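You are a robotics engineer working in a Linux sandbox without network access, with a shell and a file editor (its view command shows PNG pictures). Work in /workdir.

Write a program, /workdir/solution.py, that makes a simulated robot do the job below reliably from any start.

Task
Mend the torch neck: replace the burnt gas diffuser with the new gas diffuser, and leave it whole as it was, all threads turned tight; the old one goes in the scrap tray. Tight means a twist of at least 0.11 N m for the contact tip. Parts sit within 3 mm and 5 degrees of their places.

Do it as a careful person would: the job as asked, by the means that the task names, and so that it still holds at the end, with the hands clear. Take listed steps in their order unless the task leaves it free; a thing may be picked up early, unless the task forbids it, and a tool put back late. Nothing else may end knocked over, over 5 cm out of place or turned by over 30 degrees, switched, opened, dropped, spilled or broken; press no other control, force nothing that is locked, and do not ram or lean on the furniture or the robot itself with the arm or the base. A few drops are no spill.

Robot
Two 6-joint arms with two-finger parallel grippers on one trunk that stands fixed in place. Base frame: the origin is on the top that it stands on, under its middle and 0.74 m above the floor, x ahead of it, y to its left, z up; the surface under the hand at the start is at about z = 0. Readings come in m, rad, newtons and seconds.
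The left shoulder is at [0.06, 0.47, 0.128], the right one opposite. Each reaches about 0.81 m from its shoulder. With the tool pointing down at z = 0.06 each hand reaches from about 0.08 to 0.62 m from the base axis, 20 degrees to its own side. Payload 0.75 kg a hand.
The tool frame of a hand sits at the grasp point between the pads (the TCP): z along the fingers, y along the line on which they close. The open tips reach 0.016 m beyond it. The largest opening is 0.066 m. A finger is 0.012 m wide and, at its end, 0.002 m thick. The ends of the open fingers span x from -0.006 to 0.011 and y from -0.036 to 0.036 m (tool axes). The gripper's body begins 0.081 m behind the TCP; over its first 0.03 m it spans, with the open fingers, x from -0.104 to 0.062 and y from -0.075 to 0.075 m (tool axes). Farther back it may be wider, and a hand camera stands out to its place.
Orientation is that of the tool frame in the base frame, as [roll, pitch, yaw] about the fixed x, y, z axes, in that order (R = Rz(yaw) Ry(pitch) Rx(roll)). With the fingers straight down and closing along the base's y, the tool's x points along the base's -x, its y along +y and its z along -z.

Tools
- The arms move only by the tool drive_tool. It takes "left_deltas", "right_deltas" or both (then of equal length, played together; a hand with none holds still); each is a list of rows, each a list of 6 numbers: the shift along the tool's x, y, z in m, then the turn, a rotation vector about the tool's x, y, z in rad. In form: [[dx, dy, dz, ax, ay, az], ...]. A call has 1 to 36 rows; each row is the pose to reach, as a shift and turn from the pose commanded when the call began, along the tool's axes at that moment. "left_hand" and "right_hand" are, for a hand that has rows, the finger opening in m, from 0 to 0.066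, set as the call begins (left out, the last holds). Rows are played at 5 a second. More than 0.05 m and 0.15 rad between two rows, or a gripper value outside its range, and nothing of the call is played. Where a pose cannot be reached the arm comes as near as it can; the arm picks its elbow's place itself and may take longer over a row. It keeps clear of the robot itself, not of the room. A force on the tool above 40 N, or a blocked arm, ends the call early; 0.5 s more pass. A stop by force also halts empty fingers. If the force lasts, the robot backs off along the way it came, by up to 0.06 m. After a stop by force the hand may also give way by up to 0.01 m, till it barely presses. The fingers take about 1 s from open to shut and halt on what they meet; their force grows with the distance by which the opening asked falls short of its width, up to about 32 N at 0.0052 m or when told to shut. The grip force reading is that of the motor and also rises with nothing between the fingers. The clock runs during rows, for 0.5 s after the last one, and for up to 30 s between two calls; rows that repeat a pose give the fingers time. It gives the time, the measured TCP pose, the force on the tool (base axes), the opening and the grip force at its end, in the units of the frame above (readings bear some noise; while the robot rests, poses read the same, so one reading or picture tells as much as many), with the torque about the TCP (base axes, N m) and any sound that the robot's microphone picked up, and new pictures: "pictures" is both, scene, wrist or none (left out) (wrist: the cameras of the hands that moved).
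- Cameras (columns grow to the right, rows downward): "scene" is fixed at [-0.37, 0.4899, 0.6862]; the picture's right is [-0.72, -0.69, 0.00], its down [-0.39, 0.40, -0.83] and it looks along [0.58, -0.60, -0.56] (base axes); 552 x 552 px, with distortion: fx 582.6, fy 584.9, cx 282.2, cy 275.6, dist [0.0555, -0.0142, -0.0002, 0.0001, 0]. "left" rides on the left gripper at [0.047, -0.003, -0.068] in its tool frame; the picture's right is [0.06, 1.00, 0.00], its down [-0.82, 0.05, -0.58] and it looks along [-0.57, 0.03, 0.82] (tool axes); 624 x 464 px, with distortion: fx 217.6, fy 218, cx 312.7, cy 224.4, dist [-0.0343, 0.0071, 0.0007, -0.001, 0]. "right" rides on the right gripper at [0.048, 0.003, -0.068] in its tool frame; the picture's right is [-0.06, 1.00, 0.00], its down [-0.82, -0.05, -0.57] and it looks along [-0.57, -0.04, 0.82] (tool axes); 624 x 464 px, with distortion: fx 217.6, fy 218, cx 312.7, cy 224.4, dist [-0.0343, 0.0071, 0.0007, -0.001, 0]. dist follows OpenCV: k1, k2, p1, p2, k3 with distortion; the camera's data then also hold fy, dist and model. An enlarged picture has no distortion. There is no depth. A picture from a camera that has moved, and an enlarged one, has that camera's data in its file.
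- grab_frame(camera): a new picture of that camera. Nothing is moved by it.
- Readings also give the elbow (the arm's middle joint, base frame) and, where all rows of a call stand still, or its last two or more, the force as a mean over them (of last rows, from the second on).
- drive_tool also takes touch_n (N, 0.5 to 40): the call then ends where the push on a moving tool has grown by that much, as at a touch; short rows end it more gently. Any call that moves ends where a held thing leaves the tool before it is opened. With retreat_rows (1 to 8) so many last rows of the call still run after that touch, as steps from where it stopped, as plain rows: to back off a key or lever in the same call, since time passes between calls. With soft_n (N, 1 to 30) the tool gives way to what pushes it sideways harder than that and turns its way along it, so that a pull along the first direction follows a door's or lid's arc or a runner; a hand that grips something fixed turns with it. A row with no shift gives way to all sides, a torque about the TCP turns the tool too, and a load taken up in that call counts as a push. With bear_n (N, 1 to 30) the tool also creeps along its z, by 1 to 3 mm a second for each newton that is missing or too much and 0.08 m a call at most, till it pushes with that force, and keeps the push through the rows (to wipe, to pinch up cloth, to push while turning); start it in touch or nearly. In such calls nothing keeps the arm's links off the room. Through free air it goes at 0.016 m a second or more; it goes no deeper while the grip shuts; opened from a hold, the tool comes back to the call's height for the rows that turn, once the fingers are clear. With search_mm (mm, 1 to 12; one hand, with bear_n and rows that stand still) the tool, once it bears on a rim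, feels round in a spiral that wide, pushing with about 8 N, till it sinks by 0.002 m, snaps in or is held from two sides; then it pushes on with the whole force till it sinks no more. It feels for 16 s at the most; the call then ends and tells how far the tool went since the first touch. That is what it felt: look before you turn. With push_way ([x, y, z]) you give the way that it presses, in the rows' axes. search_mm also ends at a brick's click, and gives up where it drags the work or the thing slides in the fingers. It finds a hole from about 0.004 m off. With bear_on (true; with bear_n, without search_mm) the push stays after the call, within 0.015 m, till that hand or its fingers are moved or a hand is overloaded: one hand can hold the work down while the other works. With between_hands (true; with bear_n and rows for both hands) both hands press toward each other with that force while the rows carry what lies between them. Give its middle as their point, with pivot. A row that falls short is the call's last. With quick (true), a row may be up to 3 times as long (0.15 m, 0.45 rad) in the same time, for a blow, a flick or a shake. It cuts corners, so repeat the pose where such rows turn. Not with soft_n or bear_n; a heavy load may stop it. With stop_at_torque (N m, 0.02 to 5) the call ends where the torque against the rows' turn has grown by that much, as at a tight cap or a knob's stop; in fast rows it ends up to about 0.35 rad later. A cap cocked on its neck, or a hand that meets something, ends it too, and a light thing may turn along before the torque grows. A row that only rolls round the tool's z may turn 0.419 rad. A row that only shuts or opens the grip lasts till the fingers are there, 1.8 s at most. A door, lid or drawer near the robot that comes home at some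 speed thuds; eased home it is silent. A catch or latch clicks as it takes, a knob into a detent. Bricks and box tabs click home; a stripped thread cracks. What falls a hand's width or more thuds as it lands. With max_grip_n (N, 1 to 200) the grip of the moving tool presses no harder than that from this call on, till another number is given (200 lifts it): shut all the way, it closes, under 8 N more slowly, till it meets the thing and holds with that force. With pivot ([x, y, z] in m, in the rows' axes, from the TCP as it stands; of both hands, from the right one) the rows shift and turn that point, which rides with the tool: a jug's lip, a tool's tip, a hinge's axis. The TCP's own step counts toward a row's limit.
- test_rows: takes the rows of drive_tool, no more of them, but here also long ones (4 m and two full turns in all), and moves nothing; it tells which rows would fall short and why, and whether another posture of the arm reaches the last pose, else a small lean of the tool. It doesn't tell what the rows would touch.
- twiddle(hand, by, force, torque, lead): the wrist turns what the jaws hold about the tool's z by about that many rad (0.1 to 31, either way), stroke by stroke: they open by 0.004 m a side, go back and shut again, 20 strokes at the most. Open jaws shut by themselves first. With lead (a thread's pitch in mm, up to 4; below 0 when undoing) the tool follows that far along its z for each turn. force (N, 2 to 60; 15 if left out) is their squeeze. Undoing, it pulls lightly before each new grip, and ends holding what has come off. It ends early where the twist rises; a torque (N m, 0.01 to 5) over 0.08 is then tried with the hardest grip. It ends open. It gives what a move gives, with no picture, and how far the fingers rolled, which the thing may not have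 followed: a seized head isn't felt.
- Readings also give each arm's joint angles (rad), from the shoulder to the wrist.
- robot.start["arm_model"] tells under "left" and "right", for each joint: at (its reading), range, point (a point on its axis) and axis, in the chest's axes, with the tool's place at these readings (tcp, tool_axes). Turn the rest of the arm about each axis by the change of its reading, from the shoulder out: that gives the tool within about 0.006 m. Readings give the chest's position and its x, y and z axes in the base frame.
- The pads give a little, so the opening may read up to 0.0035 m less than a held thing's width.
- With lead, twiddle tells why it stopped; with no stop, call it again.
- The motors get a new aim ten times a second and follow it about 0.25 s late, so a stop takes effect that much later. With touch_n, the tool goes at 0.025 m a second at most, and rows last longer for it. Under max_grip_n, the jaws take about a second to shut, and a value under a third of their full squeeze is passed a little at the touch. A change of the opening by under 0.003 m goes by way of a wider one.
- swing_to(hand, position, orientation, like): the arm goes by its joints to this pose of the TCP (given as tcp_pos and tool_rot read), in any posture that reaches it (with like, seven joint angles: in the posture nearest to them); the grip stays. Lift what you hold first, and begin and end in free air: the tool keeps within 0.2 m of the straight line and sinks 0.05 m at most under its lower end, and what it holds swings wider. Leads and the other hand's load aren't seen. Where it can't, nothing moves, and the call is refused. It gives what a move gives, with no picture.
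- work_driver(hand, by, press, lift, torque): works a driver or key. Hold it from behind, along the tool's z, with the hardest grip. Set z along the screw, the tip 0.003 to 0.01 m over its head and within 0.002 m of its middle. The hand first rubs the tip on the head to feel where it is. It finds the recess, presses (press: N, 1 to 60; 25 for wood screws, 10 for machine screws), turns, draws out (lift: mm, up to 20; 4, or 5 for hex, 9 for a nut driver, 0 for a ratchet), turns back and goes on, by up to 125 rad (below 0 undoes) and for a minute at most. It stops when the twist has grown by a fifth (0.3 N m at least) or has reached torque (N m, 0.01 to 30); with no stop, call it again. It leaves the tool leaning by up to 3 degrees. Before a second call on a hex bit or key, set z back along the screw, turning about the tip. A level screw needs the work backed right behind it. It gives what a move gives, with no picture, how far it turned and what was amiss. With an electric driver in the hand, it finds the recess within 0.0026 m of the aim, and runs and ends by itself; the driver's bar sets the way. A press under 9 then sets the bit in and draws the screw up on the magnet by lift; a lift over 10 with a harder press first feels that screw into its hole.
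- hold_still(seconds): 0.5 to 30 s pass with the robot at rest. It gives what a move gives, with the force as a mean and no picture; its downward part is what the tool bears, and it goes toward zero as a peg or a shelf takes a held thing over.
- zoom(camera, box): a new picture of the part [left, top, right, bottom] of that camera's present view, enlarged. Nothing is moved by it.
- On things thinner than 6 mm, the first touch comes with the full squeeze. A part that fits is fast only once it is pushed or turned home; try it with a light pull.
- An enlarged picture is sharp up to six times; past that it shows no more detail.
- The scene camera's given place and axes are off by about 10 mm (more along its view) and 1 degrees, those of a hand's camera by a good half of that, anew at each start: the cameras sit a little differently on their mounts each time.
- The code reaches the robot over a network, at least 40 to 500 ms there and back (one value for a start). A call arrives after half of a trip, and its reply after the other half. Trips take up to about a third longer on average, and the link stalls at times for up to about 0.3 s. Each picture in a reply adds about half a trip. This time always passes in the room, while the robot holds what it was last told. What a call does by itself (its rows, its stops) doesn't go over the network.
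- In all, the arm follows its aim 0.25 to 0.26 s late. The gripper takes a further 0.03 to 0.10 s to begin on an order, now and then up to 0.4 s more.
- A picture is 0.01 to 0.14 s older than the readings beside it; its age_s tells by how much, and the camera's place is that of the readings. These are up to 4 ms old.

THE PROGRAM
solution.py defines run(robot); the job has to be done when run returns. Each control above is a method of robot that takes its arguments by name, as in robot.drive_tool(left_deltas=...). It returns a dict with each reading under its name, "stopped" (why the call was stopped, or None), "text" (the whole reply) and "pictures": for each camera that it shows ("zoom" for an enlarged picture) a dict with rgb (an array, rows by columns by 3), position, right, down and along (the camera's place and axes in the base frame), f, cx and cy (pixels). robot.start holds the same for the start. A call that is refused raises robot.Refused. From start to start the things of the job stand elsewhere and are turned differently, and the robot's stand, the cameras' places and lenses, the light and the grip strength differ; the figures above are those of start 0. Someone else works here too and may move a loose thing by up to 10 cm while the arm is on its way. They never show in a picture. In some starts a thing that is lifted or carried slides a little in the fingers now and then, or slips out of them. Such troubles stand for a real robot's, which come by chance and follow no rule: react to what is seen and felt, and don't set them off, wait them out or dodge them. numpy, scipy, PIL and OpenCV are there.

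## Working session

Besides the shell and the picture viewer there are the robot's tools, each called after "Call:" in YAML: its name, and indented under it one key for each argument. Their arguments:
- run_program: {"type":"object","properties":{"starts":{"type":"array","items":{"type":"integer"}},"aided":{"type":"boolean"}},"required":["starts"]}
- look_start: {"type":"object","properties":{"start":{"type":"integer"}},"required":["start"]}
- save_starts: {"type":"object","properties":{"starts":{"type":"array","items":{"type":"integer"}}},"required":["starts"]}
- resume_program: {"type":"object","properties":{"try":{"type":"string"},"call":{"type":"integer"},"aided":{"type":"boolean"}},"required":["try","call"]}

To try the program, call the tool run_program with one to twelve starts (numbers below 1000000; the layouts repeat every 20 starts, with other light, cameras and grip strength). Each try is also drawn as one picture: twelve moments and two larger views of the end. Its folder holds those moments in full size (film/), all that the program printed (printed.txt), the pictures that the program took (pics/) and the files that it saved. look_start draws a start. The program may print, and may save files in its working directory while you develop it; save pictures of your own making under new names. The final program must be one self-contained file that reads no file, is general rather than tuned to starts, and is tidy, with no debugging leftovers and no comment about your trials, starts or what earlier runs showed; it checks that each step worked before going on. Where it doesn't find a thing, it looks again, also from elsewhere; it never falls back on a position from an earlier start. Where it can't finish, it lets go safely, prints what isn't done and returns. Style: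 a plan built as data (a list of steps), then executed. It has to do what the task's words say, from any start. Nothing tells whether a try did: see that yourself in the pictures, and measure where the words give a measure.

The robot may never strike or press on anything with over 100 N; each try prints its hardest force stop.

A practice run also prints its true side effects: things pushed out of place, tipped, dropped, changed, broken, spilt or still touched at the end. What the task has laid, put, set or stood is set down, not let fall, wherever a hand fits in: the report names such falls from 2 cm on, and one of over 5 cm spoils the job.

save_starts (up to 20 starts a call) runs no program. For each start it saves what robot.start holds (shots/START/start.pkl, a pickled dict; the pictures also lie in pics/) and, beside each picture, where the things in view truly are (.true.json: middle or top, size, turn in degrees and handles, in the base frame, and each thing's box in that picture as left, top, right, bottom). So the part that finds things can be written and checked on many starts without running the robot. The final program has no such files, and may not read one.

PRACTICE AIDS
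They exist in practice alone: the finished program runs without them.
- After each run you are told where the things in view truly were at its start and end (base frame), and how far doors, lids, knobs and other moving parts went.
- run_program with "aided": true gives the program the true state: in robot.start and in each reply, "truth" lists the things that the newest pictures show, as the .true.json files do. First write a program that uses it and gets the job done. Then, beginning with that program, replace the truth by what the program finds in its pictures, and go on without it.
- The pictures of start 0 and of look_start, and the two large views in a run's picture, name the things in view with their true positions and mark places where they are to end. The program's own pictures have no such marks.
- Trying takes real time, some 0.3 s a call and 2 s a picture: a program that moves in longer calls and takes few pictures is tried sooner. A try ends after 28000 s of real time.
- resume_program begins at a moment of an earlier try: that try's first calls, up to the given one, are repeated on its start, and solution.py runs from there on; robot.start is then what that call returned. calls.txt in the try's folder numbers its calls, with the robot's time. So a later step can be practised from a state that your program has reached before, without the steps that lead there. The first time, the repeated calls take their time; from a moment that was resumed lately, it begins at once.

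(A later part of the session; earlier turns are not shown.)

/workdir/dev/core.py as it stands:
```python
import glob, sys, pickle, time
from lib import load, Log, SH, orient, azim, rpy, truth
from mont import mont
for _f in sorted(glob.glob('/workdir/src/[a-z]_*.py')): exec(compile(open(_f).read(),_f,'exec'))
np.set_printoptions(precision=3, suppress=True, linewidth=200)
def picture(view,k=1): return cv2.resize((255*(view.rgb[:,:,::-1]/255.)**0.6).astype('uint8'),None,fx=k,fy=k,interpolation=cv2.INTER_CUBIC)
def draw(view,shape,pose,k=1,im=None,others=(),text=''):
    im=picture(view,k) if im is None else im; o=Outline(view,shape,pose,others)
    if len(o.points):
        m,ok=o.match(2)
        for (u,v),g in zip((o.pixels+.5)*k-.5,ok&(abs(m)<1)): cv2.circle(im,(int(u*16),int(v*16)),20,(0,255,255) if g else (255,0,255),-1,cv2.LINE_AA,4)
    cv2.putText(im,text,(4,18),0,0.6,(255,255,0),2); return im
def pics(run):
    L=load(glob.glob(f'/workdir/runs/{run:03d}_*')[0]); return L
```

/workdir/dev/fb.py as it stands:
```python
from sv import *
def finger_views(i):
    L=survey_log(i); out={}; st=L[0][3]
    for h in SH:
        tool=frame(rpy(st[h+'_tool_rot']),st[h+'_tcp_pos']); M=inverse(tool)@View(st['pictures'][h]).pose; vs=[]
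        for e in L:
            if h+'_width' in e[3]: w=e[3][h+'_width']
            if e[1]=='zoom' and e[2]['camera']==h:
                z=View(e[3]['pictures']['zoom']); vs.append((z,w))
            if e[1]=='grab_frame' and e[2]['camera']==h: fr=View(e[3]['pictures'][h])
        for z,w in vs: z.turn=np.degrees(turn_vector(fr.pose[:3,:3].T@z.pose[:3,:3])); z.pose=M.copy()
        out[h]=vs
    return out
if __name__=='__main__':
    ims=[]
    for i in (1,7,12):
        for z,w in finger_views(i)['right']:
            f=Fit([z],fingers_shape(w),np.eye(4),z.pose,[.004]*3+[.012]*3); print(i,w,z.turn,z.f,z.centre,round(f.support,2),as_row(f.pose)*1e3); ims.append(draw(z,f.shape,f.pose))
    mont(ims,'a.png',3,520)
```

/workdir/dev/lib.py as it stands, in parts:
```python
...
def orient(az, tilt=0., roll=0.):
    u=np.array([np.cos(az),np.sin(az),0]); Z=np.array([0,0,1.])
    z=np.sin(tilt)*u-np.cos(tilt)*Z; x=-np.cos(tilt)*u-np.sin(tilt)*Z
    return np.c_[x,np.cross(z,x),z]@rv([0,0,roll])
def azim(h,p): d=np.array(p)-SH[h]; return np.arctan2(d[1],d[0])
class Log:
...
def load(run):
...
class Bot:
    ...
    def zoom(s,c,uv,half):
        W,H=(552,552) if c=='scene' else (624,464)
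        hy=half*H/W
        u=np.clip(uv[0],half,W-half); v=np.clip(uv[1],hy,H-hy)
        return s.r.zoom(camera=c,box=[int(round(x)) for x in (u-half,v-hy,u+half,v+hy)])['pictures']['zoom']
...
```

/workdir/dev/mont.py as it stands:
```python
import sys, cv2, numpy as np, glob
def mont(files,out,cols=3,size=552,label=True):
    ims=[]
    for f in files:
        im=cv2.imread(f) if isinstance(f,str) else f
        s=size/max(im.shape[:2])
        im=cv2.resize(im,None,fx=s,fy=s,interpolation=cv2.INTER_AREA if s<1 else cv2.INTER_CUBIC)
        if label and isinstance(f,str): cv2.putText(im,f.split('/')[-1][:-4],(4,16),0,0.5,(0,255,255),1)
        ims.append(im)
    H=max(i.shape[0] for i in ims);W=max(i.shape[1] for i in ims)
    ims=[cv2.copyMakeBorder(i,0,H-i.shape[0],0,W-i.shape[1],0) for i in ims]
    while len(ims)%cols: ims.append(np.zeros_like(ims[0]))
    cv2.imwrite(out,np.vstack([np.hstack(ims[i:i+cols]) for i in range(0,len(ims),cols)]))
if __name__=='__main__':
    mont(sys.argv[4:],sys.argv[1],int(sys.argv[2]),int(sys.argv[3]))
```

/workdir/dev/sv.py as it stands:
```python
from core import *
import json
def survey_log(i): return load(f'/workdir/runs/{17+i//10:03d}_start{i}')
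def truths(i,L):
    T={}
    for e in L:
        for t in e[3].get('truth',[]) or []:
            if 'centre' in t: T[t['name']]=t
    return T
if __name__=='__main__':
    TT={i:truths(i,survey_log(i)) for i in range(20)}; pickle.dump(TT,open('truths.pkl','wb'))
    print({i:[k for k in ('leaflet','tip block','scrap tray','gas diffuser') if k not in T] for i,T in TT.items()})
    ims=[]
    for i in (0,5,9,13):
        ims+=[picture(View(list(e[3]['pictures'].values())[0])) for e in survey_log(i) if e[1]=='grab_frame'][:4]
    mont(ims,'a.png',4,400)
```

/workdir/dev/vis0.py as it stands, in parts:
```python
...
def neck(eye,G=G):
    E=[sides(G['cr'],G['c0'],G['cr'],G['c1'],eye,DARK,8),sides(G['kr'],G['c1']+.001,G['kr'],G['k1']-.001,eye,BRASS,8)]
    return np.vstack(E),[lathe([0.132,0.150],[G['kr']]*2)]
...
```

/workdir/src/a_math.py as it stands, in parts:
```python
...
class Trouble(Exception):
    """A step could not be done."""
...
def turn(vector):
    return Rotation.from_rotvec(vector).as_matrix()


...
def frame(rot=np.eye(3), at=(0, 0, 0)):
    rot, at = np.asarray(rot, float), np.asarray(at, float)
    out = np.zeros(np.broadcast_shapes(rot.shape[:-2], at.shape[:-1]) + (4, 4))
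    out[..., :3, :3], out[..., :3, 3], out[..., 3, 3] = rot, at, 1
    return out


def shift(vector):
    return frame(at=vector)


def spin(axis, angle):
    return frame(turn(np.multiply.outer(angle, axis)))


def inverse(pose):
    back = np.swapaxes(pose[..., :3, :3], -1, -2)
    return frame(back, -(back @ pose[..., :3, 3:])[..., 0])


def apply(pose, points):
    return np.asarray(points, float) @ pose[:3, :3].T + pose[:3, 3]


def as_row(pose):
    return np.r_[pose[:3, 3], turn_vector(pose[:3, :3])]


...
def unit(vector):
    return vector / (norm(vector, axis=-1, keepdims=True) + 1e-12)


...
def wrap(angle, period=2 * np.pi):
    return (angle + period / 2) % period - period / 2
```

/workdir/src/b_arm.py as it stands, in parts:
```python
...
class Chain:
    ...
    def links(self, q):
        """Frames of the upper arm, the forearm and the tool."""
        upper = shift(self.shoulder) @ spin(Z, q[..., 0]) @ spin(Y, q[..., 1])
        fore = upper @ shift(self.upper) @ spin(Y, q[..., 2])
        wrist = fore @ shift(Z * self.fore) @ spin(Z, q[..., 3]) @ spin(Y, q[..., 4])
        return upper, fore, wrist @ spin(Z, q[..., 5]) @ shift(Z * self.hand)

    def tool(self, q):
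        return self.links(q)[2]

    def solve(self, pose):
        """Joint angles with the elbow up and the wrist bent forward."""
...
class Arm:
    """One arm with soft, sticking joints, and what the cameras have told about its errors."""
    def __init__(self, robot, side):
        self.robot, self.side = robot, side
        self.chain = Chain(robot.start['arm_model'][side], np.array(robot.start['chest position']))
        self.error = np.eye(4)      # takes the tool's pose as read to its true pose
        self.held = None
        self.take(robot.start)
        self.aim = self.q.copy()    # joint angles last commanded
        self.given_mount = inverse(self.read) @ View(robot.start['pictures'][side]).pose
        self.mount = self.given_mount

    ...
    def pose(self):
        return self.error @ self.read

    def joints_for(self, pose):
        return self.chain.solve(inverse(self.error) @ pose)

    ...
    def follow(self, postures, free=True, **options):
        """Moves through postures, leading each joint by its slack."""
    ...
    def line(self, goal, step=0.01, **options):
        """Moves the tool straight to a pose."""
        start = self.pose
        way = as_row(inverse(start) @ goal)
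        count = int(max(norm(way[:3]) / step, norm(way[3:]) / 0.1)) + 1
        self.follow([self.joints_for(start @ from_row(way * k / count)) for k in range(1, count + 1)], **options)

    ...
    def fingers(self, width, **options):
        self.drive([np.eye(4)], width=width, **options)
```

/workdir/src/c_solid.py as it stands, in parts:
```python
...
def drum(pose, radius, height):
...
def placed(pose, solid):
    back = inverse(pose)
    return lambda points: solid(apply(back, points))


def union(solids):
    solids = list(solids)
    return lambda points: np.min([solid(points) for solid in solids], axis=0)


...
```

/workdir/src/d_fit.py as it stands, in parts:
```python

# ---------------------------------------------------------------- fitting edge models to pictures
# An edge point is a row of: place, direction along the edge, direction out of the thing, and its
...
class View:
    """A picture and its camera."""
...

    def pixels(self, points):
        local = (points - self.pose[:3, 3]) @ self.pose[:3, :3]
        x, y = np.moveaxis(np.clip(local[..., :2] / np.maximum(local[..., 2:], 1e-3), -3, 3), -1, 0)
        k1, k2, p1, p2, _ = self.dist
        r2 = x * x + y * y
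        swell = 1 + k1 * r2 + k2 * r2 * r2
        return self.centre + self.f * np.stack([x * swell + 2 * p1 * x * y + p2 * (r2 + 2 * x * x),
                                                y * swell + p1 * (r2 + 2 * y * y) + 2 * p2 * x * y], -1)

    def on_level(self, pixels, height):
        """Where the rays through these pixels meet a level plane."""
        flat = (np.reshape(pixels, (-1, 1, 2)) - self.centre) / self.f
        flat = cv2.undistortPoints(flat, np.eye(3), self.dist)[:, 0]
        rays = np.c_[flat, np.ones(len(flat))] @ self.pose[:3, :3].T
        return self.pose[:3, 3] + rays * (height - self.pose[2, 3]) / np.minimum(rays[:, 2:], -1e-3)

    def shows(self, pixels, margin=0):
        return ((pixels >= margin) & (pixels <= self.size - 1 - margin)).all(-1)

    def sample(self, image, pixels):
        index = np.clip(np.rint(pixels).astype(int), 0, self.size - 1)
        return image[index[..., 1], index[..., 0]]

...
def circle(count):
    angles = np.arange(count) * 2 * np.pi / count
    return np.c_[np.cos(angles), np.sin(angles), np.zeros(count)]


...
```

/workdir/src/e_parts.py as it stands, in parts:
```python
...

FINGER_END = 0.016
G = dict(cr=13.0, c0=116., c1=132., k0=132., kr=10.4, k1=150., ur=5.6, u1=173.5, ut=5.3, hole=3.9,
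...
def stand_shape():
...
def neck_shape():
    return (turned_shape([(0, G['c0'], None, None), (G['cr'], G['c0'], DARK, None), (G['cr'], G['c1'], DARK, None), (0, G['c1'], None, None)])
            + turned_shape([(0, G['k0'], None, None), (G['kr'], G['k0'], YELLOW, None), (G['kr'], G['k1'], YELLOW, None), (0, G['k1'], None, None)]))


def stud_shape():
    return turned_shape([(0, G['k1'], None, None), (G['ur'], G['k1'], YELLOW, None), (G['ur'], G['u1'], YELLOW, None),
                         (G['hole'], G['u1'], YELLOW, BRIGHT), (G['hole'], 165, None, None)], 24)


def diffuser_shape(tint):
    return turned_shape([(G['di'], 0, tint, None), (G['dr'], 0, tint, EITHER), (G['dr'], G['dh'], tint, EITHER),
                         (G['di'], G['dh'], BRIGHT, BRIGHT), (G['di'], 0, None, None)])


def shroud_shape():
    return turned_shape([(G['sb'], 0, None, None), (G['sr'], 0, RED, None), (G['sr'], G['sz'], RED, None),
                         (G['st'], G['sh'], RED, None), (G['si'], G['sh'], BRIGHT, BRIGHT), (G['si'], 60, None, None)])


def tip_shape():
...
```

```bash
cd /workdir/src; cat > f_colour.py <<'E'


# ---------------------------------------------------------------- finding things by their colour

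def colour_masks(view):
    """Which pixels have which colour, judged against the green of the table."""
    red, green, blue = np.moveaxis(np.log(cv2.GaussianBlur(view.rgb, (0, 0), 0.6) + 5), -1, 0)
    tones = np.stack([red - green, blue - green, green], -1)
    table = (tones[..., 0] < -0.1) & (tones[..., 1] < -0.05) & (green > 3.3)
    table[int(view.centre[1]):] &= table[:int(view.centre[1])].sum() < 5000
    red, blue, light = np.moveaxis(tones - (np.median(tones[table], 0) if table.any() else (-0.2, -0.2, 4.5)), -1, 0)
    return {'table': (np.abs(red) < 0.15) & (np.abs(blue) < 0.15) & (light > -0.9),
            'blue': (blue > 0.28) & (red < 0.3) & (light > -1.7) & (light < 0.1),
            'red': (red > 0.5) & (blue > -0.12) & (light > -2.2),
            'wood': (red > 0.33) & (red < 0.7) & (blue < 0) & (light > -0.45),
            'white': (red > 0.1) & (red < 0.36) & (blue > -0.02) & (light > 0.2),
            'brown': (red > 0.45) & (blue < -0.12) & (light > -1.9)}


def on_table(x, y, yaw=0.0):
    return frame(turn(np.multiply.outer(yaw, Z)), np.stack([x, y, 0 * x], -1))


def within_work_area(points):
    return (points[..., 0] > -0.2) & (points[..., 0] < 0.7) & (np.abs(points[..., 1]) < 0.45)


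class Panel:
    """A coloured rectangle on a thing that stands on the table."""

    def __init__(self, colour, pose, half, rim):
        steps = np.linspace(-1, 1, 7)
        grid = np.array([(a, b, 0) for a in steps for b in steps])
        border = grid[np.abs(grid).max(1) == 1]
        half, rim = np.append(half, 0), np.array([rim, rim, 0])
        self.colour, self.height, self.size = colour, pose[2, 3], half.max()
        self.inside = apply(pose, np.vstack([grid * (half - 0.4 * rim), border * (half - rim)]))
        self.outside = apply(pose, np.vstack([border * (half + 0.6 * rim), border * (half + 1.5 * rim)]))

    def score(self, views, places):
        poses, total = on_table(*places.T), 0
        for view in views:
            own, table = view.masks[self.colour].astype('f4'), view.masks['table']
            for points, sign in ((self.inside, 1), (self.outside, -0.7)):
                pixels = view.pixels(points @ np.swapaxes(poses[:, :3, :3], 1, 2) + poses[:, None, :3, 3])
                total = total + sign * (view.sample(own - table, pixels) * view.shows(pixels)).mean(1)
        return total

    def find(self, views):
        """The thing's pose, or None."""
        random, seeds = np.random.default_rng(0), [np.zeros((0, 3))]
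        for view in views:
            pixels = np.argwhere(view.masks[self.colour])[:, ::-1].astype(float)
            if len(pixels):
                points = view.on_level(random.choice(pixels, 3000), self.height)
                seeds.append(points[within_work_area(points)][:1600 // len(views)])
        places = np.vstack(seeds)
        if not len(places):
            return None
        places[:, 2] = random.uniform(-np.pi, np.pi, len(places))
        for step in range(10):
            best = places[np.argsort(-self.score(views, places))[:max(40 - 5 * step, 5)]]
            spread = np.array([self.size, self.size, 1.3]) * 0.3 * 0.7 ** step
            places = np.vstack([best, random.choice(best, 400) + random.normal(size=(400, 3)) * spread])
        place = best.mean(0) if np.ptp(best, axis=0).max() < 0.05 else best[0]
        seen = max(self.score([view], place[None])[0] for view in views)
        return on_table(*place) if seen > 0.75 else None


PLATE = Panel('blue', shift([0, 0, 0.008]), (0.04, 0.06), 0.012)
TRAY = Panel('red', shift([0, 0, 0.025]), (0.065, 0.05), 0.012)
BLOCK = Panel('wood', shift([0, 0, 0.02]), (0.045, 0.025), 0.01)
LEAFLET = Panel('white', shift([0, LF[0], 0.133]) @ spin(X, LF[1]), (0.21, LF[2]), 0.02)
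E
sed -i 's/^FINGER_END = 0.016/FINGER_END = 0.016\nLF=[-0.048,1.22,0.141]/' e_parts.py
python - <<'E'
s=open('d_fit.py').read()
s=s.replace("""    def pixels(self, points):
        local""","""    @cached_property
    def masks(self):
        return colour_masks(self)

    def pixels(self, points):
        local""",1)
open('d_fit.py','w').write(s)
s=open('a_math.py').read(); s="from functools import cached_property\n\n"+s; open('a_math.py','w').write(s)
E
cd ../dev; cat > t.py <<'E'
from fb import *
TT=pickle.load(open('truths.pkl','rb')); corr=pickle.load(open('corr.pkl','rb')); ims=[]
for i in range(20):
    L=survey_log(i); vs=[View(list(e[3]['pictures'].values())[0]) for e in L if e[1]=='grab_frame'][:4]; t=time.time()
    c=np.array(TT[i]['gas shroud']['centre'])+[0,0.055,0]; P=PLATE.find(vs); out=f'{i} plate {((P[:2,3]-c[:2])*1e3).round()} {np.degrees(wrap(as_row(P)[5],np.pi)):.0f}'
    for n,v in enumerate(vs):
        if (i,n) in corr: v.pose=corr[i,n]
        else:
            k=(n+2)%4
            if (i,k) in corr:
                r=View(list([e for e in L if e[1]=='grab_frame'][k][3]['pictures'].values())[0]).pose; v.pose=v.pose@inverse(r)@corr[i,k]
    for nm,pn in (('scrap tray',TRAY),('tip block',BLOCK),('leaflet',LEAFLET)):
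        P=pn.find(vs); tt=TT[i][nm]
        if P is None: out+=f' | {nm} none'; continue
        Q=inverse(on_table(*np.array(tt['centre'][:2]),np.radians(tt['yaw'])))@P
        out+=f" | {(Q[:2,3]*1e3).round()} {np.degrees(wrap(as_row(Q)[5],np.pi if nm!='leaflet' else 2*np.pi)):.0f}"
    print(out,round(time.time()-t,1))
    if i in (0,9):
        for v in vs[1:]:
            im=picture(v); 
            for k,c in zip(v.masks,[(0,120,0),(255,0,0),(0,0,255),(0,200,255),(255,255,255),(200,0,200)]): im[v.masks[k]]=c
            uv=v.pixels(apply(P,np.vstack([LEAFLET.inside,LEAFLET.outside])))
            for u in uv: cv2.circle(im,tuple(u.astype(int)),2,(255,200,0),-1)
            ims.append(im)
mont(ims,'a.png',3,480)
E
python t.py
```

```text
0 plate [-6. 19.] -2 | [ 6. 10.] 2 | [-1. -3.] -3 | [1. 1.] -0 0.8
1 plate [ 10. -14.] -1 | [6. 5.] 0 | [ 3. -2.] 1 | [-2. 10.] -0 0.8
2 plate [ 2. -4.] 4 | [10. -5.] -0 | [ 2. -3.] -1 | [9. 6.] -2 0.8
3 plate [-26.  -6.] -4 | [-4. -4.] -2 | [ 1. -5.] 5 | [-5.  1.] -1 0.8
4 plate [-2. 14.] 3 | [-10.  -3.] -0 | [-4. -3.] 1 | [-0.  5.] -1 0.8
5 plate [19. 31.] -1 | [-1.  1.] 0 | [-6.  0.] -1 | [-2. 47.] 2 0.8
6 plate [-17.  -9.] 4 | [ -4. -12.] 6 | [-11.  10.] 4 | [-6. 12.] -7 0.8
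7 plate [-28. -17.] 1 | [-8.  8.] 0 | [1. 1.] -2 | [-4.  7.] 1 0.8
8 plate [ -2. -12.] 1 | [-1. 11.] 1 | [1. 2.] 1 | [ 5. 12.] 0 0.8
9 plate [-17.  -9.] 2 | [-6. -5.] 1 | [3. 3.] 2 | [-6. 11.] 2 0.8
10 plate [-4. -2.] -3 | [-12.   2.] -0 | [-0. -8.] -3 | [-3.  6.] 1 0.8
11 plate [-18.  23.] -6 | [-2.  9.] -3 | [-0.  1.] 2 | [7. 7.] -1 0.8
12 plate [-1. -8.] 1 | [-5.  4.] -1 | [ 1. -4.] -0 | [-5.  1.] 1 0.9
13 plate [ 7. 12.] 0 | [-2. -3.] 1 | tip block none | [ 1. -2.] -0 0.8
14 plate [-10. -21.] 1 | [18. -5.] -89 | [-1. -2.] 2 | [-7.  8.] 1 0.8
15 plate [ 10. -30.] 5 | [ 3. -5.] -3 | [ 4. -1.] 1 | [6. 5.] -0 0.8
16 plate [23. -5.] 1 | [1. 7.] -2 | [-2.  2.] 1 | [-2. -0.] -0 0.8
17 plate [-11.  15.] -6 | [ 3. 10.] -0 | [ 2. -0.] -0 | [13.  2.] 1 0.8
18 plate [15. -2.] 1 | [-1.  3.] 0 | [-1. -1.] 1 | [-7.  8.] -0 0.8
19 plate [-31. -10.] 3 | [-3. -2.] -0 | [-2.  2.] 0 | [-6. 56.] -1 0.8
```

```bash
cd /workdir/dev; cat > t.py <<'E'
from fb import *
TT=pickle.load(open('truths.pkl','rb')); corr=pickle.load(open('corr.pkl','rb')); ims=[]
for i,nm,pn in ((5,'leaflet',LEAFLET),(19,'leaflet',LEAFLET),(14,'scrap tray',TRAY)):
    L=survey_log(i); vs=[View(list(e[3]['pictures'].values())[0]) for e in L if e[1]=='grab_frame'][:4]; t=time.time()
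    for n,v in enumerate(vs):
        if (i,n) in corr: v.pose=corr[i,n]
        else:
            k=(n+2)%4
            if (i,k) in corr:
                r=View(list([e for e in L if e[1]=='grab_frame'][k][3]['pictures'].values())[0]).pose; v.pose=v.pose@inverse(r)@corr[i,k]
    P=pn.find(vs); tt=TT[i][nm]; pl=np.r_[tt['centre'][:2],np.radians(tt['yaw'])]; Q=on_table(*pl); print(i,[(i,n) in corr for n in range(4)],pn.score(vs,np.array([pl,as_row(P)[[0,1,5]]])))
    for v in vs:
        im=picture(v); 
        for k,c in zip(v.masks,[(0,120,0),(255,0,0),(0,0,255),(0,200,255),(255,255,255),(200,0,200)]): im[v.masks[k]]=c
        for R,c in ((P,(255,200,0)),(Q,(0,140,255))):
            for u in v.pixels(apply(R,pn.outside[:24])): cv2.circle(im,tuple(u.astype(int)),3,c,-1)
        ims.append(im)
mont(ims,'a.png',4,380)
E
python t.py
```

```text
5 [False, False, True, True] [2.696 3.153]
19 [True, True, False, True] [3.307 3.53 ]
14 [True, True, False, False] [3.305 3.87 ]
```

View /workdir/dev/a.png

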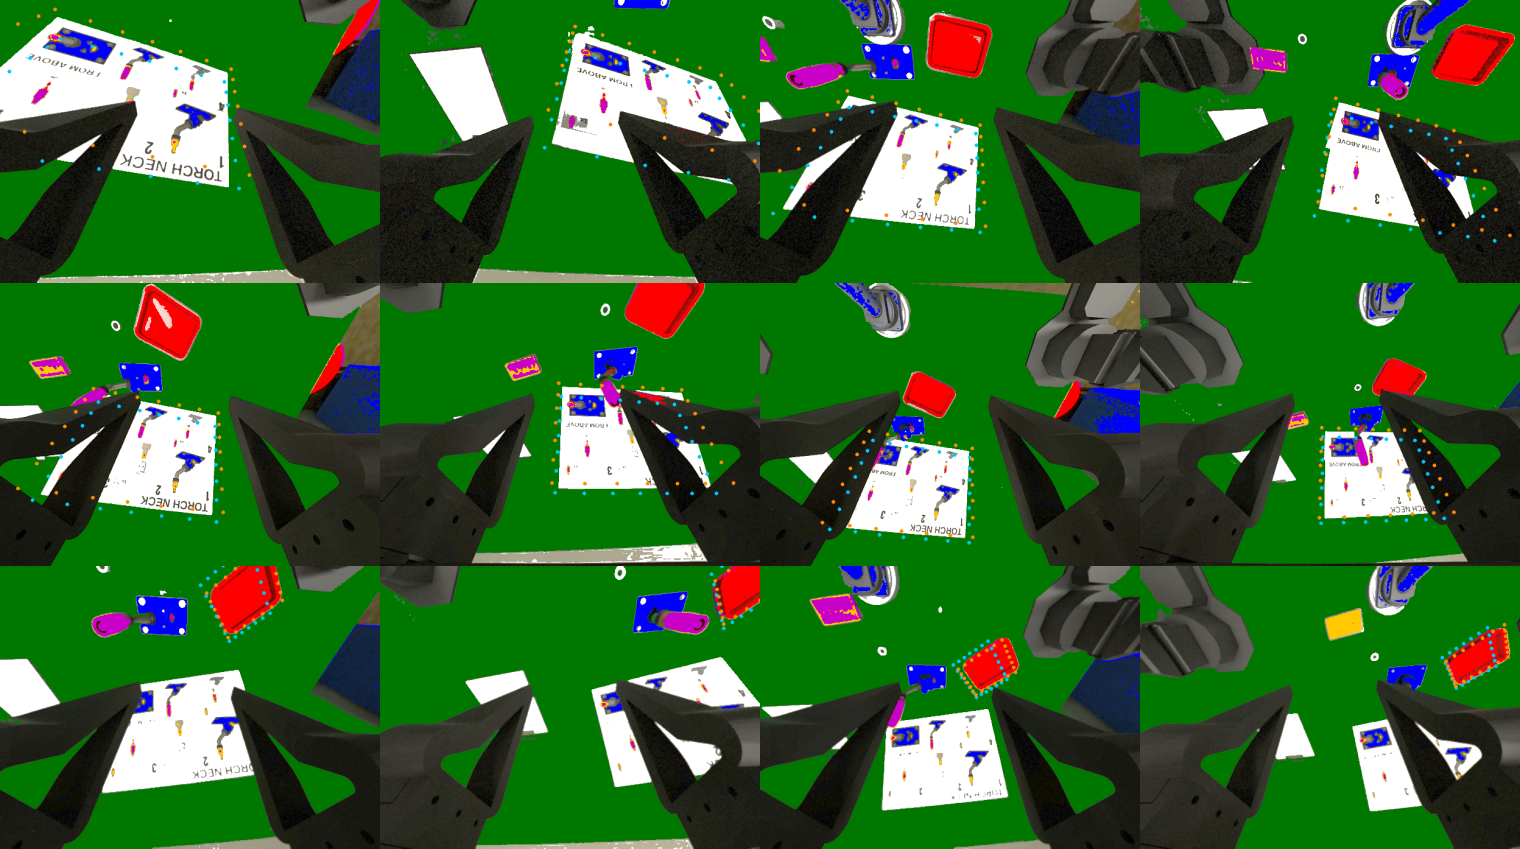

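```bash
cd /workdir/dev; cat > t.py <<'E'
from fb import *
from scipy.optimize import minimize
TT=pickle.load(open('truths.pkl','rb')); corr=pickle.load(open('corr.pkl','rb')); D=[]
print({tuple(TT[i]['leaflet']['size']) for i in range(20)},{tuple(TT[i]['scrap tray']['size']) for i in range(20)})
for i in range(20):
    L=survey_log(i); vs=[View(list(e[3]['pictures'].values())[0]) for e in L if e[1]=='grab_frame'][:4]
    for n,v in enumerate(vs):
        if (i,n) in corr: v.pose=corr[i,n]
    D.append(([v for n,v in enumerate(vs) if (i,n) in corr],TT[i]))
def cost(p,rim):
    pn=Panel('white', shift([0,p[0],p[3]]) @ spin(X,p[1]), (p[4],p[2]), rim)
    return -sum(pn.score(vs,np.array([[*t['leaflet']['centre'][:2],np.radians(t['leaflet']['yaw'])]]))[0] for vs,t in D if vs)/20
p=np.array([-0.048,1.22,0.141,0.133,0.21]); rng=np.random.default_rng(0)
for rim in (0.02,0.01,0.006):
    sd=np.array([.01,.06,.005,.005,.004])*rim/0.02
    for it in range(4):
        P=p+rng.normal(size=(40,5))*sd; c=[cost(q,rim) for q in P]; p=P[np.argsort(c)[:6]].mean(0); sd*=0.8
    print(rim,p,cost(p,rim))
E
python t.py
```

```text
{(0.42, 0.193, 0.265)} {(0.13, 0.1, 0.03)}
0.02 [-0.031  1.136  0.15   0.133  0.208] -2.7462769
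0.01 [-0.024  1.082  0.152  0.135  0.21 ] -2.775395
0.006 [-0.023  1.059  0.151  0.137  0.21 ] -2.6181407
```

```bash
cd /workdir; sed -i 's/^LF=.*/LF=[-0.0225,1.064,0.1515]/' src/e_parts.py; cat > solution.py <<'E'
import sys; sys.path.insert(0,'/workdir/dev')
from core import *
def run(robot):
    r=Log(robot); A={h:Arm(r,h) for h in ('left','right')}; down=spin(Y,np.pi); L,R=A['left'],A['right']
    L.follow([L.joints_for(frame(orient(-1.35,1.0),[0.13,0.16,0.3]))])
    for w,yaw in ((0.045,0),(0.045,np.pi/2),(0.02,np.pi/2)):
        R.fingers(w); R.line(shift([0.2,-0.16,0.27])@spin(Z,yaw+0.2)@down,step=0.03)
        v=View(r.grab_frame(camera='left')['pictures']['left']); u=v.pixels(apply(R.read,[0,0,-0.1]))
        z=View(r.zoom(camera='left',box=[int(x) for x in (u[0]-135,u[1]-100,u[0]+135,u[1]+100)])['pictures']['zoom'])
        pickle.dump((z.rgb,z.pose,z.f,z.centre,R.read),open(f'g{r.n}.pkl','wb'))
    for p in ([0.0,-0.05,0.3],[0.05,0.0,0.2],[0.07,0.0,0.03],[0.1,0.0,0.03]):
        R.aim=R.aim; way=inverse(R.chain.tool(R.aim))@frame(orient(1.57,0),p)
        print(p,r.test_rows(right_deltas=[list(as_row(way))])['text'][:300])
E
```

```text
(no output)
```

Call:
run_program:
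  starts: [1]
  aided: true

```text
start 1: the program ran to its end; ended at 23 s after 17 calls; force stops 0; side effects: none; picture: runs/019_start1/film.png
truly, at the start (base frame, m): gas diffuser middle [0.17, -0.079, 0.012], turned -43.0 degrees; gas shroud middle [0.24, -0.06, 0.171], turned -90.0 degrees; scrap tray top [0.164, 0.15, 0.004], turned -83.0 degrees; clipboard middle [0.52, -0.5, 0.009], turned -86.0 degrees; tip block middle [0.124, -0.232, 0.01], turned -55.0 degrees
truly, at the end (base frame, m): gas diffuser middle [0.17, -0.079, 0.012], turned -43.0 degrees; gas shroud middle [0.24, -0.06, 0.171], turned -90.0 degrees; scrap tray top [0.164, 0.15, 0.004], turned -83.0 degrees; tip block middle [0.124, -0.232, 0.01], turned -55.0 degrees; scrap tray middle [0.164, 0.15, 0.015], turned -83.0 degrees; leaflet middle [0.535, -0.04, 0.133], turned -82.0 degrees
[0.0, -0.05, 0.3] every row is in reach
[0.05, 0.0, 0.2] every row is in reach
[0.07, 0.0, 0.03] right hand would fall short: row 1 (row 1: the arm would meet the robot's body; short by 0.035 m and 0.017 rad; no clear posture reaches the last pose from here)
[0.1, 0.0, 0.03] every row is in reach
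```

```bash
cd /workdir/dev; cat > t.py <<'E'
from core import *
ims=[]
for k,f in enumerate(sorted(glob.glob('../runs/019*/g*.pkl'),key=lambda s:int(s.split('/g')[-1][:-4]))):
    rgb,pose,ff,c,T=pickle.load(open(f,'rb')); v=View(dict(rgb=rgb,right=pose[:3,0],down=pose[:3,1],along=pose[:3,2],position=pose[:3,3],f=ff[0],cx=c[0],cy=c[1]))
    im=cv2.resize((255*(rgb[:,:,::-1]/255.)**0.4).astype('uint8'),None,fx=1.25,fy=1.25)[::-1,::-1].copy(); H,W=im.shape[:2]; ax=X if k==0 else Y
    for a in np.arange(-0.12,0.121,0.02):
        for z in np.arange(-0.24,0.021,0.02):
            u=v.pixels(apply(T,ax*a+Z*z))*1.25; cv2.circle(im,(int(W-u[0]),int(H-u[1])),3 if abs(a)<1e-6 or abs(z*10-round(z*10))<1e-6 else 2,(0,255,255) if a>1e-6 else (255,120,0) if a<-1e-6 else (0,0,255),-1)
    ims.append(im)
mont(ims[:2],'a.png',2,780)
E
python t.py
```

```text
(no output)
```

View /workdir/dev/a.png

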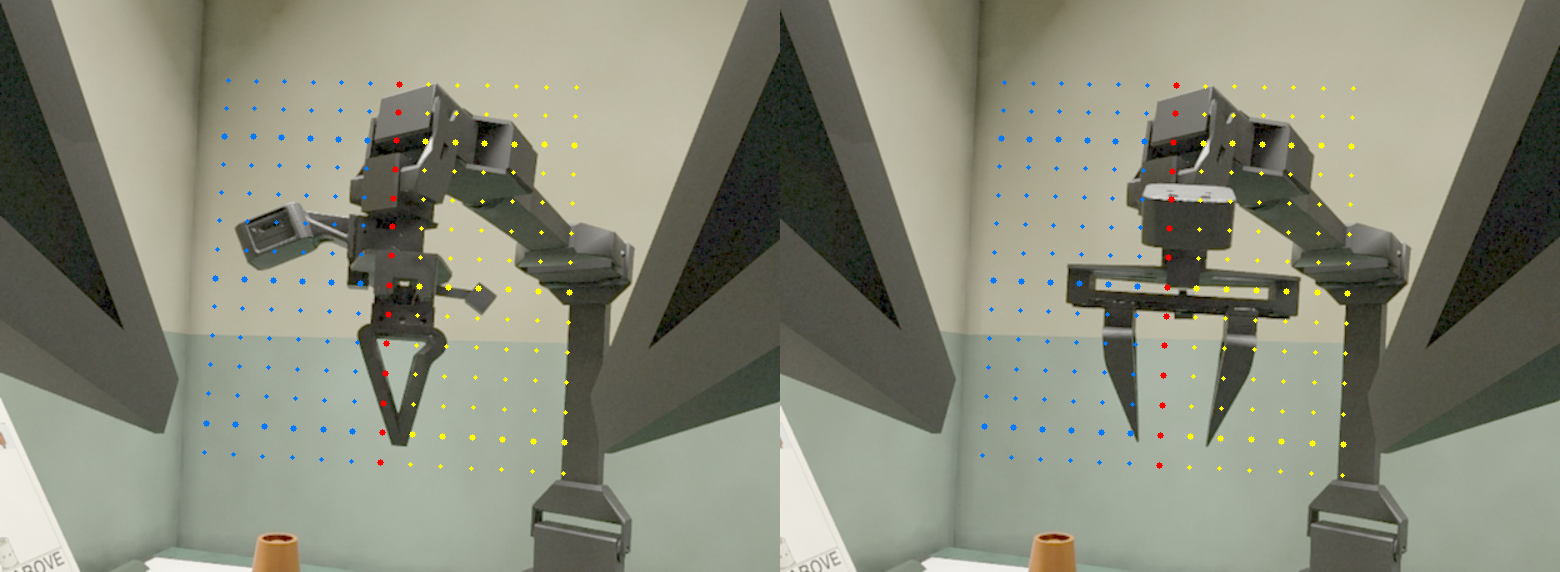

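```bash
cd /workdir/src; cat > g_world.py <<'E'


# ---------------------------------------------------------------- what stands where, and room to move

class Part:
    """A part of the torch neck. Lengths are in m, heights on the part count from its foot."""

    def __init__(self, name, shape, colour, radius, length, grip, seat, mouth, mounted=True):
        self.name, self.shape, self.colour, self.radius, self.length = name, shape, colour, radius, length
        self.grip = grip        # height at which it is gripped
        self.seat = seat        # height of its foot when it is on the torch
        self.mouth = mouth      # height of its foot when it is just free of the torch
        self.mounted = mounted
        self.pose = None        # None while it is in a hand or lost

    @property
    def opening(self):
        return 2 * self.radius + 0.018


def hand_balls(width):
    """Balls (middle in the tool frame, radius) that cover the hand and the room it needs."""
    balls = []
    for back, count in ((0.002, 2), (0.01, 2), (0.022, 2), (0.038, 2), (0.056, 3), (0.076, 3)):
        thick, half = min(0.001 + 0.25 * back, 0.013), 0.005 + 0.28 * back
        for x in 0.004 - 0.06 * back + np.linspace(-1, 1, count) * (half - 0.8 * thick):
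            balls += [(x, side * (width / 2 + thick), FINGER_END - back, thick + 0.002 + 0.06 * back) for side in (1, -1)]
    balls += [(x, y, -0.092, 0.028) for x in (-0.008, 0.008) for y in np.linspace(-0.063, 0.063, 5)]
    balls += [(0, 0, z, 0.045) for z in (-0.13, -0.17, -0.21)]
    balls += [(0.055, 0, -0.082, 0.022), (-0.05, 0, -0.13, 0.03), (-0.088, 0.01, -0.124, 0.038), (-0.088, -0.01, -0.124, 0.038)]
    return np.array(balls)


def arm_balls(arm, q, width, load=True):
    """Middles and radii of the balls that cover an arm in postures q."""
    _, fore, tool = arm.chain.links(q + arm.offset)
    hand = hand_balls(width)
    if load and arm.held:
        part = arm.held
        spine = apply(arm.in_hand, np.outer(np.linspace(0.2, 0.8, 4) * part.length, Z))
        hand = np.vstack([hand, np.c_[spine, np.full(4, part.radius + 0.003)]])
    limb = np.c_[np.outer(np.linspace(0, 0.26, 6), Z), np.full(6, 0.055)]
    middles = [balls[:, :3] @ np.swapaxes(pose[..., :3, :3], -1, -2) + pose[..., None, :3, 3]
               for pose, balls in ((tool, hand), (fore, limb))]
    return np.concatenate(middles, -2), np.r_[hand[:, 3], limb[:, 3]]


def leaflet_solid(points):
    x, y, z = np.moveaxis(points, -1, 0)
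    return np.max([np.abs(x) - 0.21, 0.485 * z - 0.874 * (y + 0.096), 0.17 * z + 0.985 * (y - 0.096), z - 0.265], axis=0) - 0.006


def tray_solid(points):
    outer = box(shift(Z * 0.015), [0.067, 0.052, 0.015])(points)
    return np.maximum(outer, -box(shift(Z * 0.1), [0.052, 0.037, 0.097])(points))


class World:
    TRUNK = union([drum(np.eye(4), 0.052, 0.045), rod([0, 0, 0.05], [-0.01, 0, 0.07], 0.04),
                   rod([0, 0, 0.05], [-0.2, 0, 0.6], 0.032)])
    TORCH = union([box(shift([0, 0.055, 0.004]), [0.04, 0.06, 0.009]), rod([0, 0, 0.1], [0, 0.08, 0.02], 0.014),
                   box(shift([0, 0.05, 0.047]) @ spin(X, np.pi / 4), [0.025, 0.024, 0.024]),
                   rod([0, 0, 0.1], [0, 0, 0.12], 0.0135), rod([0, 0, 0.13], [0, 0, 0.165], 0.0105)])
    FURNITURE = {'tray': (TRAY, tray_solid), 'leaflet': (LEAFLET, leaflet_solid),
                 'block': (BLOCK, box(shift(Z * 0.01), [0.048, 0.028, 0.01]))}

    def __init__(self, arms):
        self.arms, self.torch, self.places = arms, None, {}
        self.parts = {part.name: part for part in (
            Part('shroud', shroud_shape(), 'brown', 0.0134, 0.078, 0.045, 0.132, 0.208),
            Part('tip', tip_shape(), 'brown', 0.007, 0.042, 0.018, 0.166, 0.174),
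            Part('burnt diffuser', diffuser_shape(RED), 'brown', 0.01, 0.024, 0.014, 0.15, 0.174),
            Part('new diffuser', diffuser_shape(BRIGHT), 'white', 0.01, 0.024, 0.014, 0.15, 0.174, mounted=False))}

    def seat(self, part):
        return self.torch @ shift(Z * part.seat)

    def torch_shape(self, without=None):
        shape = stand_shape() + neck_shape()
        if self.parts['shroud'].mounted:
            return shape if without is self.parts['shroud'] else shape + self.parts['shroud'].shape.at(shift(Z * 0.132))
        for part in self.parts.values():
            if part.mounted and part is not without:
                shape += part.shape.at(inverse(self.torch) @ part.pose)
        return shape + stud_shape()

    def things(self, without=None):
        """The solids on the table."""
        solids = [self.TRUNK, placed(self.torch, self.TORCH)]
        solids += [placed(pose, self.FURNITURE[name][1]) for name, pose in self.places.items()]
        return solids + [drum(part.pose, part.radius, part.length) for part in self.parts.values()
                         if part.pose is not None and part is not without]

    def obstacles(self, arm, without=None):
        """Everything that this arm has to keep clear of."""
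        solids = self.things(without) + [lambda points: np.minimum(points[..., 2], 0.6 - np.abs(points[..., 1]))]
        for other in self.arms:
            if other is not arm:
                upper, fore, tool = other.chain.links(other.q)
                wrist, palm = apply(tool, -0.2 * Z), apply(tool, -0.1 * Z)
                solids += [rod(upper[:3, 3] * [1, 1, 0], upper[:3, 3], 0.115), rod(fore[:3, 3], wrist, 0.05),
                           rod(palm, apply(tool, -0.13 * Z), 0.115), rod(palm, apply(tool, 0.02 * Z), 0.05)]
        return union(solids + [rod(arm.chain.shoulder * [1, 1, -1], arm.chain.shoulder * [1, 1, 0], 0.115)])

    def room(self, arm, q, width, without=None, load=True):
        """The least gap between the arm in postures q and anything else."""
        middles, radii = arm_balls(arm, q, width, load)
        return (self.obstacles(arm, without)(middles) - radii).min(-1)

    def route(self, arm, goal, without=None):
        """Postures that lead from the present one to the goal, well clear of everything."""
        random, start = np.random.default_rng(0), arm.q
        ends = np.array([start, goal])
        end_room = self.room(arm, ends, arm.width, without)
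        routes = [ends]
        for _ in range(300):
            share = np.sort(random.uniform(-0.2, 1.2, random.integers(1, 3))).clip(0, 1)
            vias = arm.chain.tool(start + np.outer(share, goal - start))
            inward = unit((arm.chain.shoulder - vias[:, :3, 3]) * [1, 1, 0])
            vias[:, :3, 3] += random.uniform(0.2, 1) * (inward * random.uniform(0, 0.25, (len(share), 1))
                                                        + Z * random.uniform(0, 0.3, (len(share), 1))
                                                        + random.normal(0, 0.04, (len(share), 3)))
            routes.append(np.vstack([start, np.clip(arm.chain.solve(vias), arm.chain.LOW, arm.chain.HIGH), goal]))
        weights = np.array([0.45, 0.45, 0.35, 0.12, 0.2, 0.08])
        best = (-np.inf, None)
        for corners in sorted(routes, key=lambda c: norm(np.diff(c, axis=0) * weights, axis=1).sum()):
            path = np.vstack([np.linspace(a, b, int(norm((b - a) * weights) / 0.015) + 2)[1:]
                              for a, b in zip(corners, corners[1:])])
            wanted = np.minimum((end_room + 0.2 * norm((path[:, None] - ends) * weights, axis=-1)).min(1), 0.025)
            spare = (self.room(arm, path, arm.width, without) - wanted).min()
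            best = max(best, (spare, path), key=lambda entry: entry[0])
            if spare > -0.002:
                break
        if best[0] < -0.015:
            raise Trouble(f'no clear way for the {arm.side} arm')
        return best[1]


TILTS = np.radians([-60, -45, -30, -15, 0, 15, 25, 35, 45, 60])
HEADINGS = np.radians(np.arange(0, 360, 15))
PAD = np.array([0.004, 0, 0.011])   # the point between the finger ends through which a part's axis runs


def hold(part, tilt):
    """The pose of a part in the tool frame when it is gripped with the tool tilted from its axis."""
    return shift(PAD) @ spin(Y, np.pi + tilt) @ shift(-Z * part.grip)


def stances(world, arm, part, pose, in_hand, rise):
    """For each way of holding a part (rows) and each turn of it about its axis (columns): the tool's
    pose when the part is at `pose`, and a mark for it that is below zero where it will not do."""
    tools = pose @ spin(Z, HEADINGS) @ inverse(in_hand)[:, None]
    q = arm.joints_for(shift(np.outer(np.linspace(0, rise, 3), Z))[:, None, None] @ tools)
    ease = arm.chain.ease(q).min(0)
    marks = np.minimum(ease / 0.25, 1)
    usable = ease > 0
    room = world.room(arm, q[:, usable], part.opening, part, load=False)
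    middles, radii = arm_balls(arm, q[:, usable], part.opening, load=False)
    gaps = world.obstacles(arm, part)(middles) - radii
    room = (gaps / np.interp(radii, [0.004, 0.025], [0.004, 0.025])).min((0, 2))
    marks[usable] = np.minimum(marks[usable], room) * (1 - 0.06 * np.abs(q[0][usable][:, [3, 5]]).sum(1))
    return tools, marks
E
python - <<'E'
s=open('b_arm.py').read()
s=s.replace("        self.error = np.eye(4)      # takes the tool's pose as read to its true pose\n        self.held = None\n","        self.offset = np.zeros(6)   # true joint angles less those read\n        self.held = self.in_hand = None\n")
s=s.replace("return self.error @ self.read","return self.chain.tool(self.q + self.offset)")
s=s.replace("return self.chain.solve(inverse(self.error) @ pose)","return self.chain.solve(pose) - self.offset")
open('b_arm.py','w').write(s)
s=open('g_world.py').read()
s=s.replace("    room = world.room(arm, q[:, usable], part.opening, part, load=False)\n","")
s=s.replace("solids = [self.TRUNK, placed(self.torch, self.TORCH)]","solids = [World.TRUNK, placed(self.torch, World.TORCH)]")
open('g_world.py','w').write(s)
E
cd ../dev; cat > pw.py <<'E'
from core import *
TT=pickle.load(open('/workdir/dev/truths.pkl','rb'))
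class Fake:
    def __init__(s,i): s.start=pickle.load(open(f'/workdir/shots/{i}/start.pkl','rb'))
def make(i):
    r=Fake(i); A=[Arm(r,h) for h in ('left','right')]; W=World(A); T=TT[i]; P=lambda n:on_table(*np.array(T[n]['centre'][:2]),np.radians(T[n]['yaw']))
    W.torch=on_table(*np.array(T['gas shroud']['centre'][:2])); W.places={'tray':P('scrap tray'),'leaflet':P('leaflet'),'block':P('tip block')}
    for p in W.parts.values(): p.pose=W.seat(p)
    W.parts['new diffuser'].pose=P('gas diffuser')
    for a in A: a.q=a.chain.solve(shift([0.22,0.4*np.sign(a.chain.shoulder[1]),0.22])@spin(Y,np.pi))
    return W,A
if __name__=='__main__':
  for i in range(20):
    W,A=make(i); t=time.time(); out=f'{i:2d} '
    for a in A:
        q=a.joints_for(shift(W.torch[:3,3]+Z*np.array([[0.194],[0.215]]))@frame(orient(azim(a.side,W.torch[:3,3])))); out+=f'| {a.side[0]} tip {a.chain.ease(q).min():.2f} '
        p=W.parts['shroud']; H=np.array([hold(p,t) for t in TILTS]); m=stances(W,a,p,p.pose,H,0.095)[1].max(1); out+=f'sh {m.max():.1f}@{np.degrees(TILTS[m.argmax()]):.0f} '
        for k in ('shroud','tip'): W.parts[k].pose=None
        b=W.parts['burnt diffuser']; H=np.array([hold(b,t) for t in TILTS]); m1=stances(W,a,b,b.pose,H,0.04)[1].max(1); m2=stances(W,a,b,W.places['tray']@shift(Z*0.004),H,0.05)[1].max(1)
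        p=W.parts['new diffuser']; m3=stances(W,a,p,p.pose,H,0.04)[1].max(1)
        for nm,m in (('old',m1),('tray',np.minimum(m1,m2)),('get',m3),('new',np.minimum(m1,m3))): out+=f'{nm} {m.max():.1f}@{np.degrees(TILTS[m.argmax()]):.0f} ' if m.max()>0 else f'{nm} - '
        for k in ('shroud','tip'): W.parts[k].pose=W.seat(W.parts[k])
    print(out)
  print(time.time()-t)
  ims=[]
  for i in (0,11):
    v=View(Fake(i).start['pictures']['scene']); im=picture(v); g=np.random.default_rng(0).uniform([-.3,-.1,0],[.1,.1,.7],(400000,3)); g=g[abs(World.TRUNK(g))<0.001]
    for u in v.pixels(g): cv2.circle(im,tuple(u.astype(int)),0,(0,255,255),-1)
    ims.append(im)
  mont(ims,'a.png',2,450)
E
python pw.py
```

```text
Traceback (most recent call last):
  File "/workdir/dev/pw.py", line 17, in <module>
    p=W.parts['shroud']; H=np.array([hold(p,t) for t in TILTS]); m=stances(W,a,p,p.pose,H,0.095)[1].max(1); out+=f'sh {m.max():.1f}@{np.degrees(TILTS[m.argmax()]):.0f} '
                                                                   ~~~~~~~^^^^^^^^^^^^^^^^^^^^^^
  File "/workdir/src/g_world.py", line 153, in stances
    q = arm.joints_for(shift(np.outer(np.linspace(0, rise, 3), Z))[:, None, None] @ tools)
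  File "/workdir/src/b_arm.py", line 80, in joints_for
    return self.chain.solve(pose) - self.offset
           ~~~~~~~~~~~~~~~~^^^^^^
  File "/workdir/src/b_arm.py", line 37, in solve
    rest = inverse(spin(Z, waist) @ spin(Y, lean + bend)) @ pose
                   ~~~~^^^^^^^^^^
  File "/workdir/src/a_math.py", line 38, in spin
    return frame(turn(np.multiply.outer(angle, axis)))
                 ~~~~^^^^^^^^^^^^^^^^^^^^^^^^^^^^^^^^
  File "/workdir/src/a_math.py", line 19, in turn
    return Rotation.from_rotvec(vector).as_matrix()
           ~~~~~~~~~~~~~~~~~~~~^^^^^^^^
  File "scipy/spatial/transform/_rotation.pyx", line 1280, in scipy.spatial.transform._rotation.Rotation.from_rotvec
ValueError: Expected `rot_vec` to have shape (3,) or (N, 3), got (3, 10, 24, 3)
```

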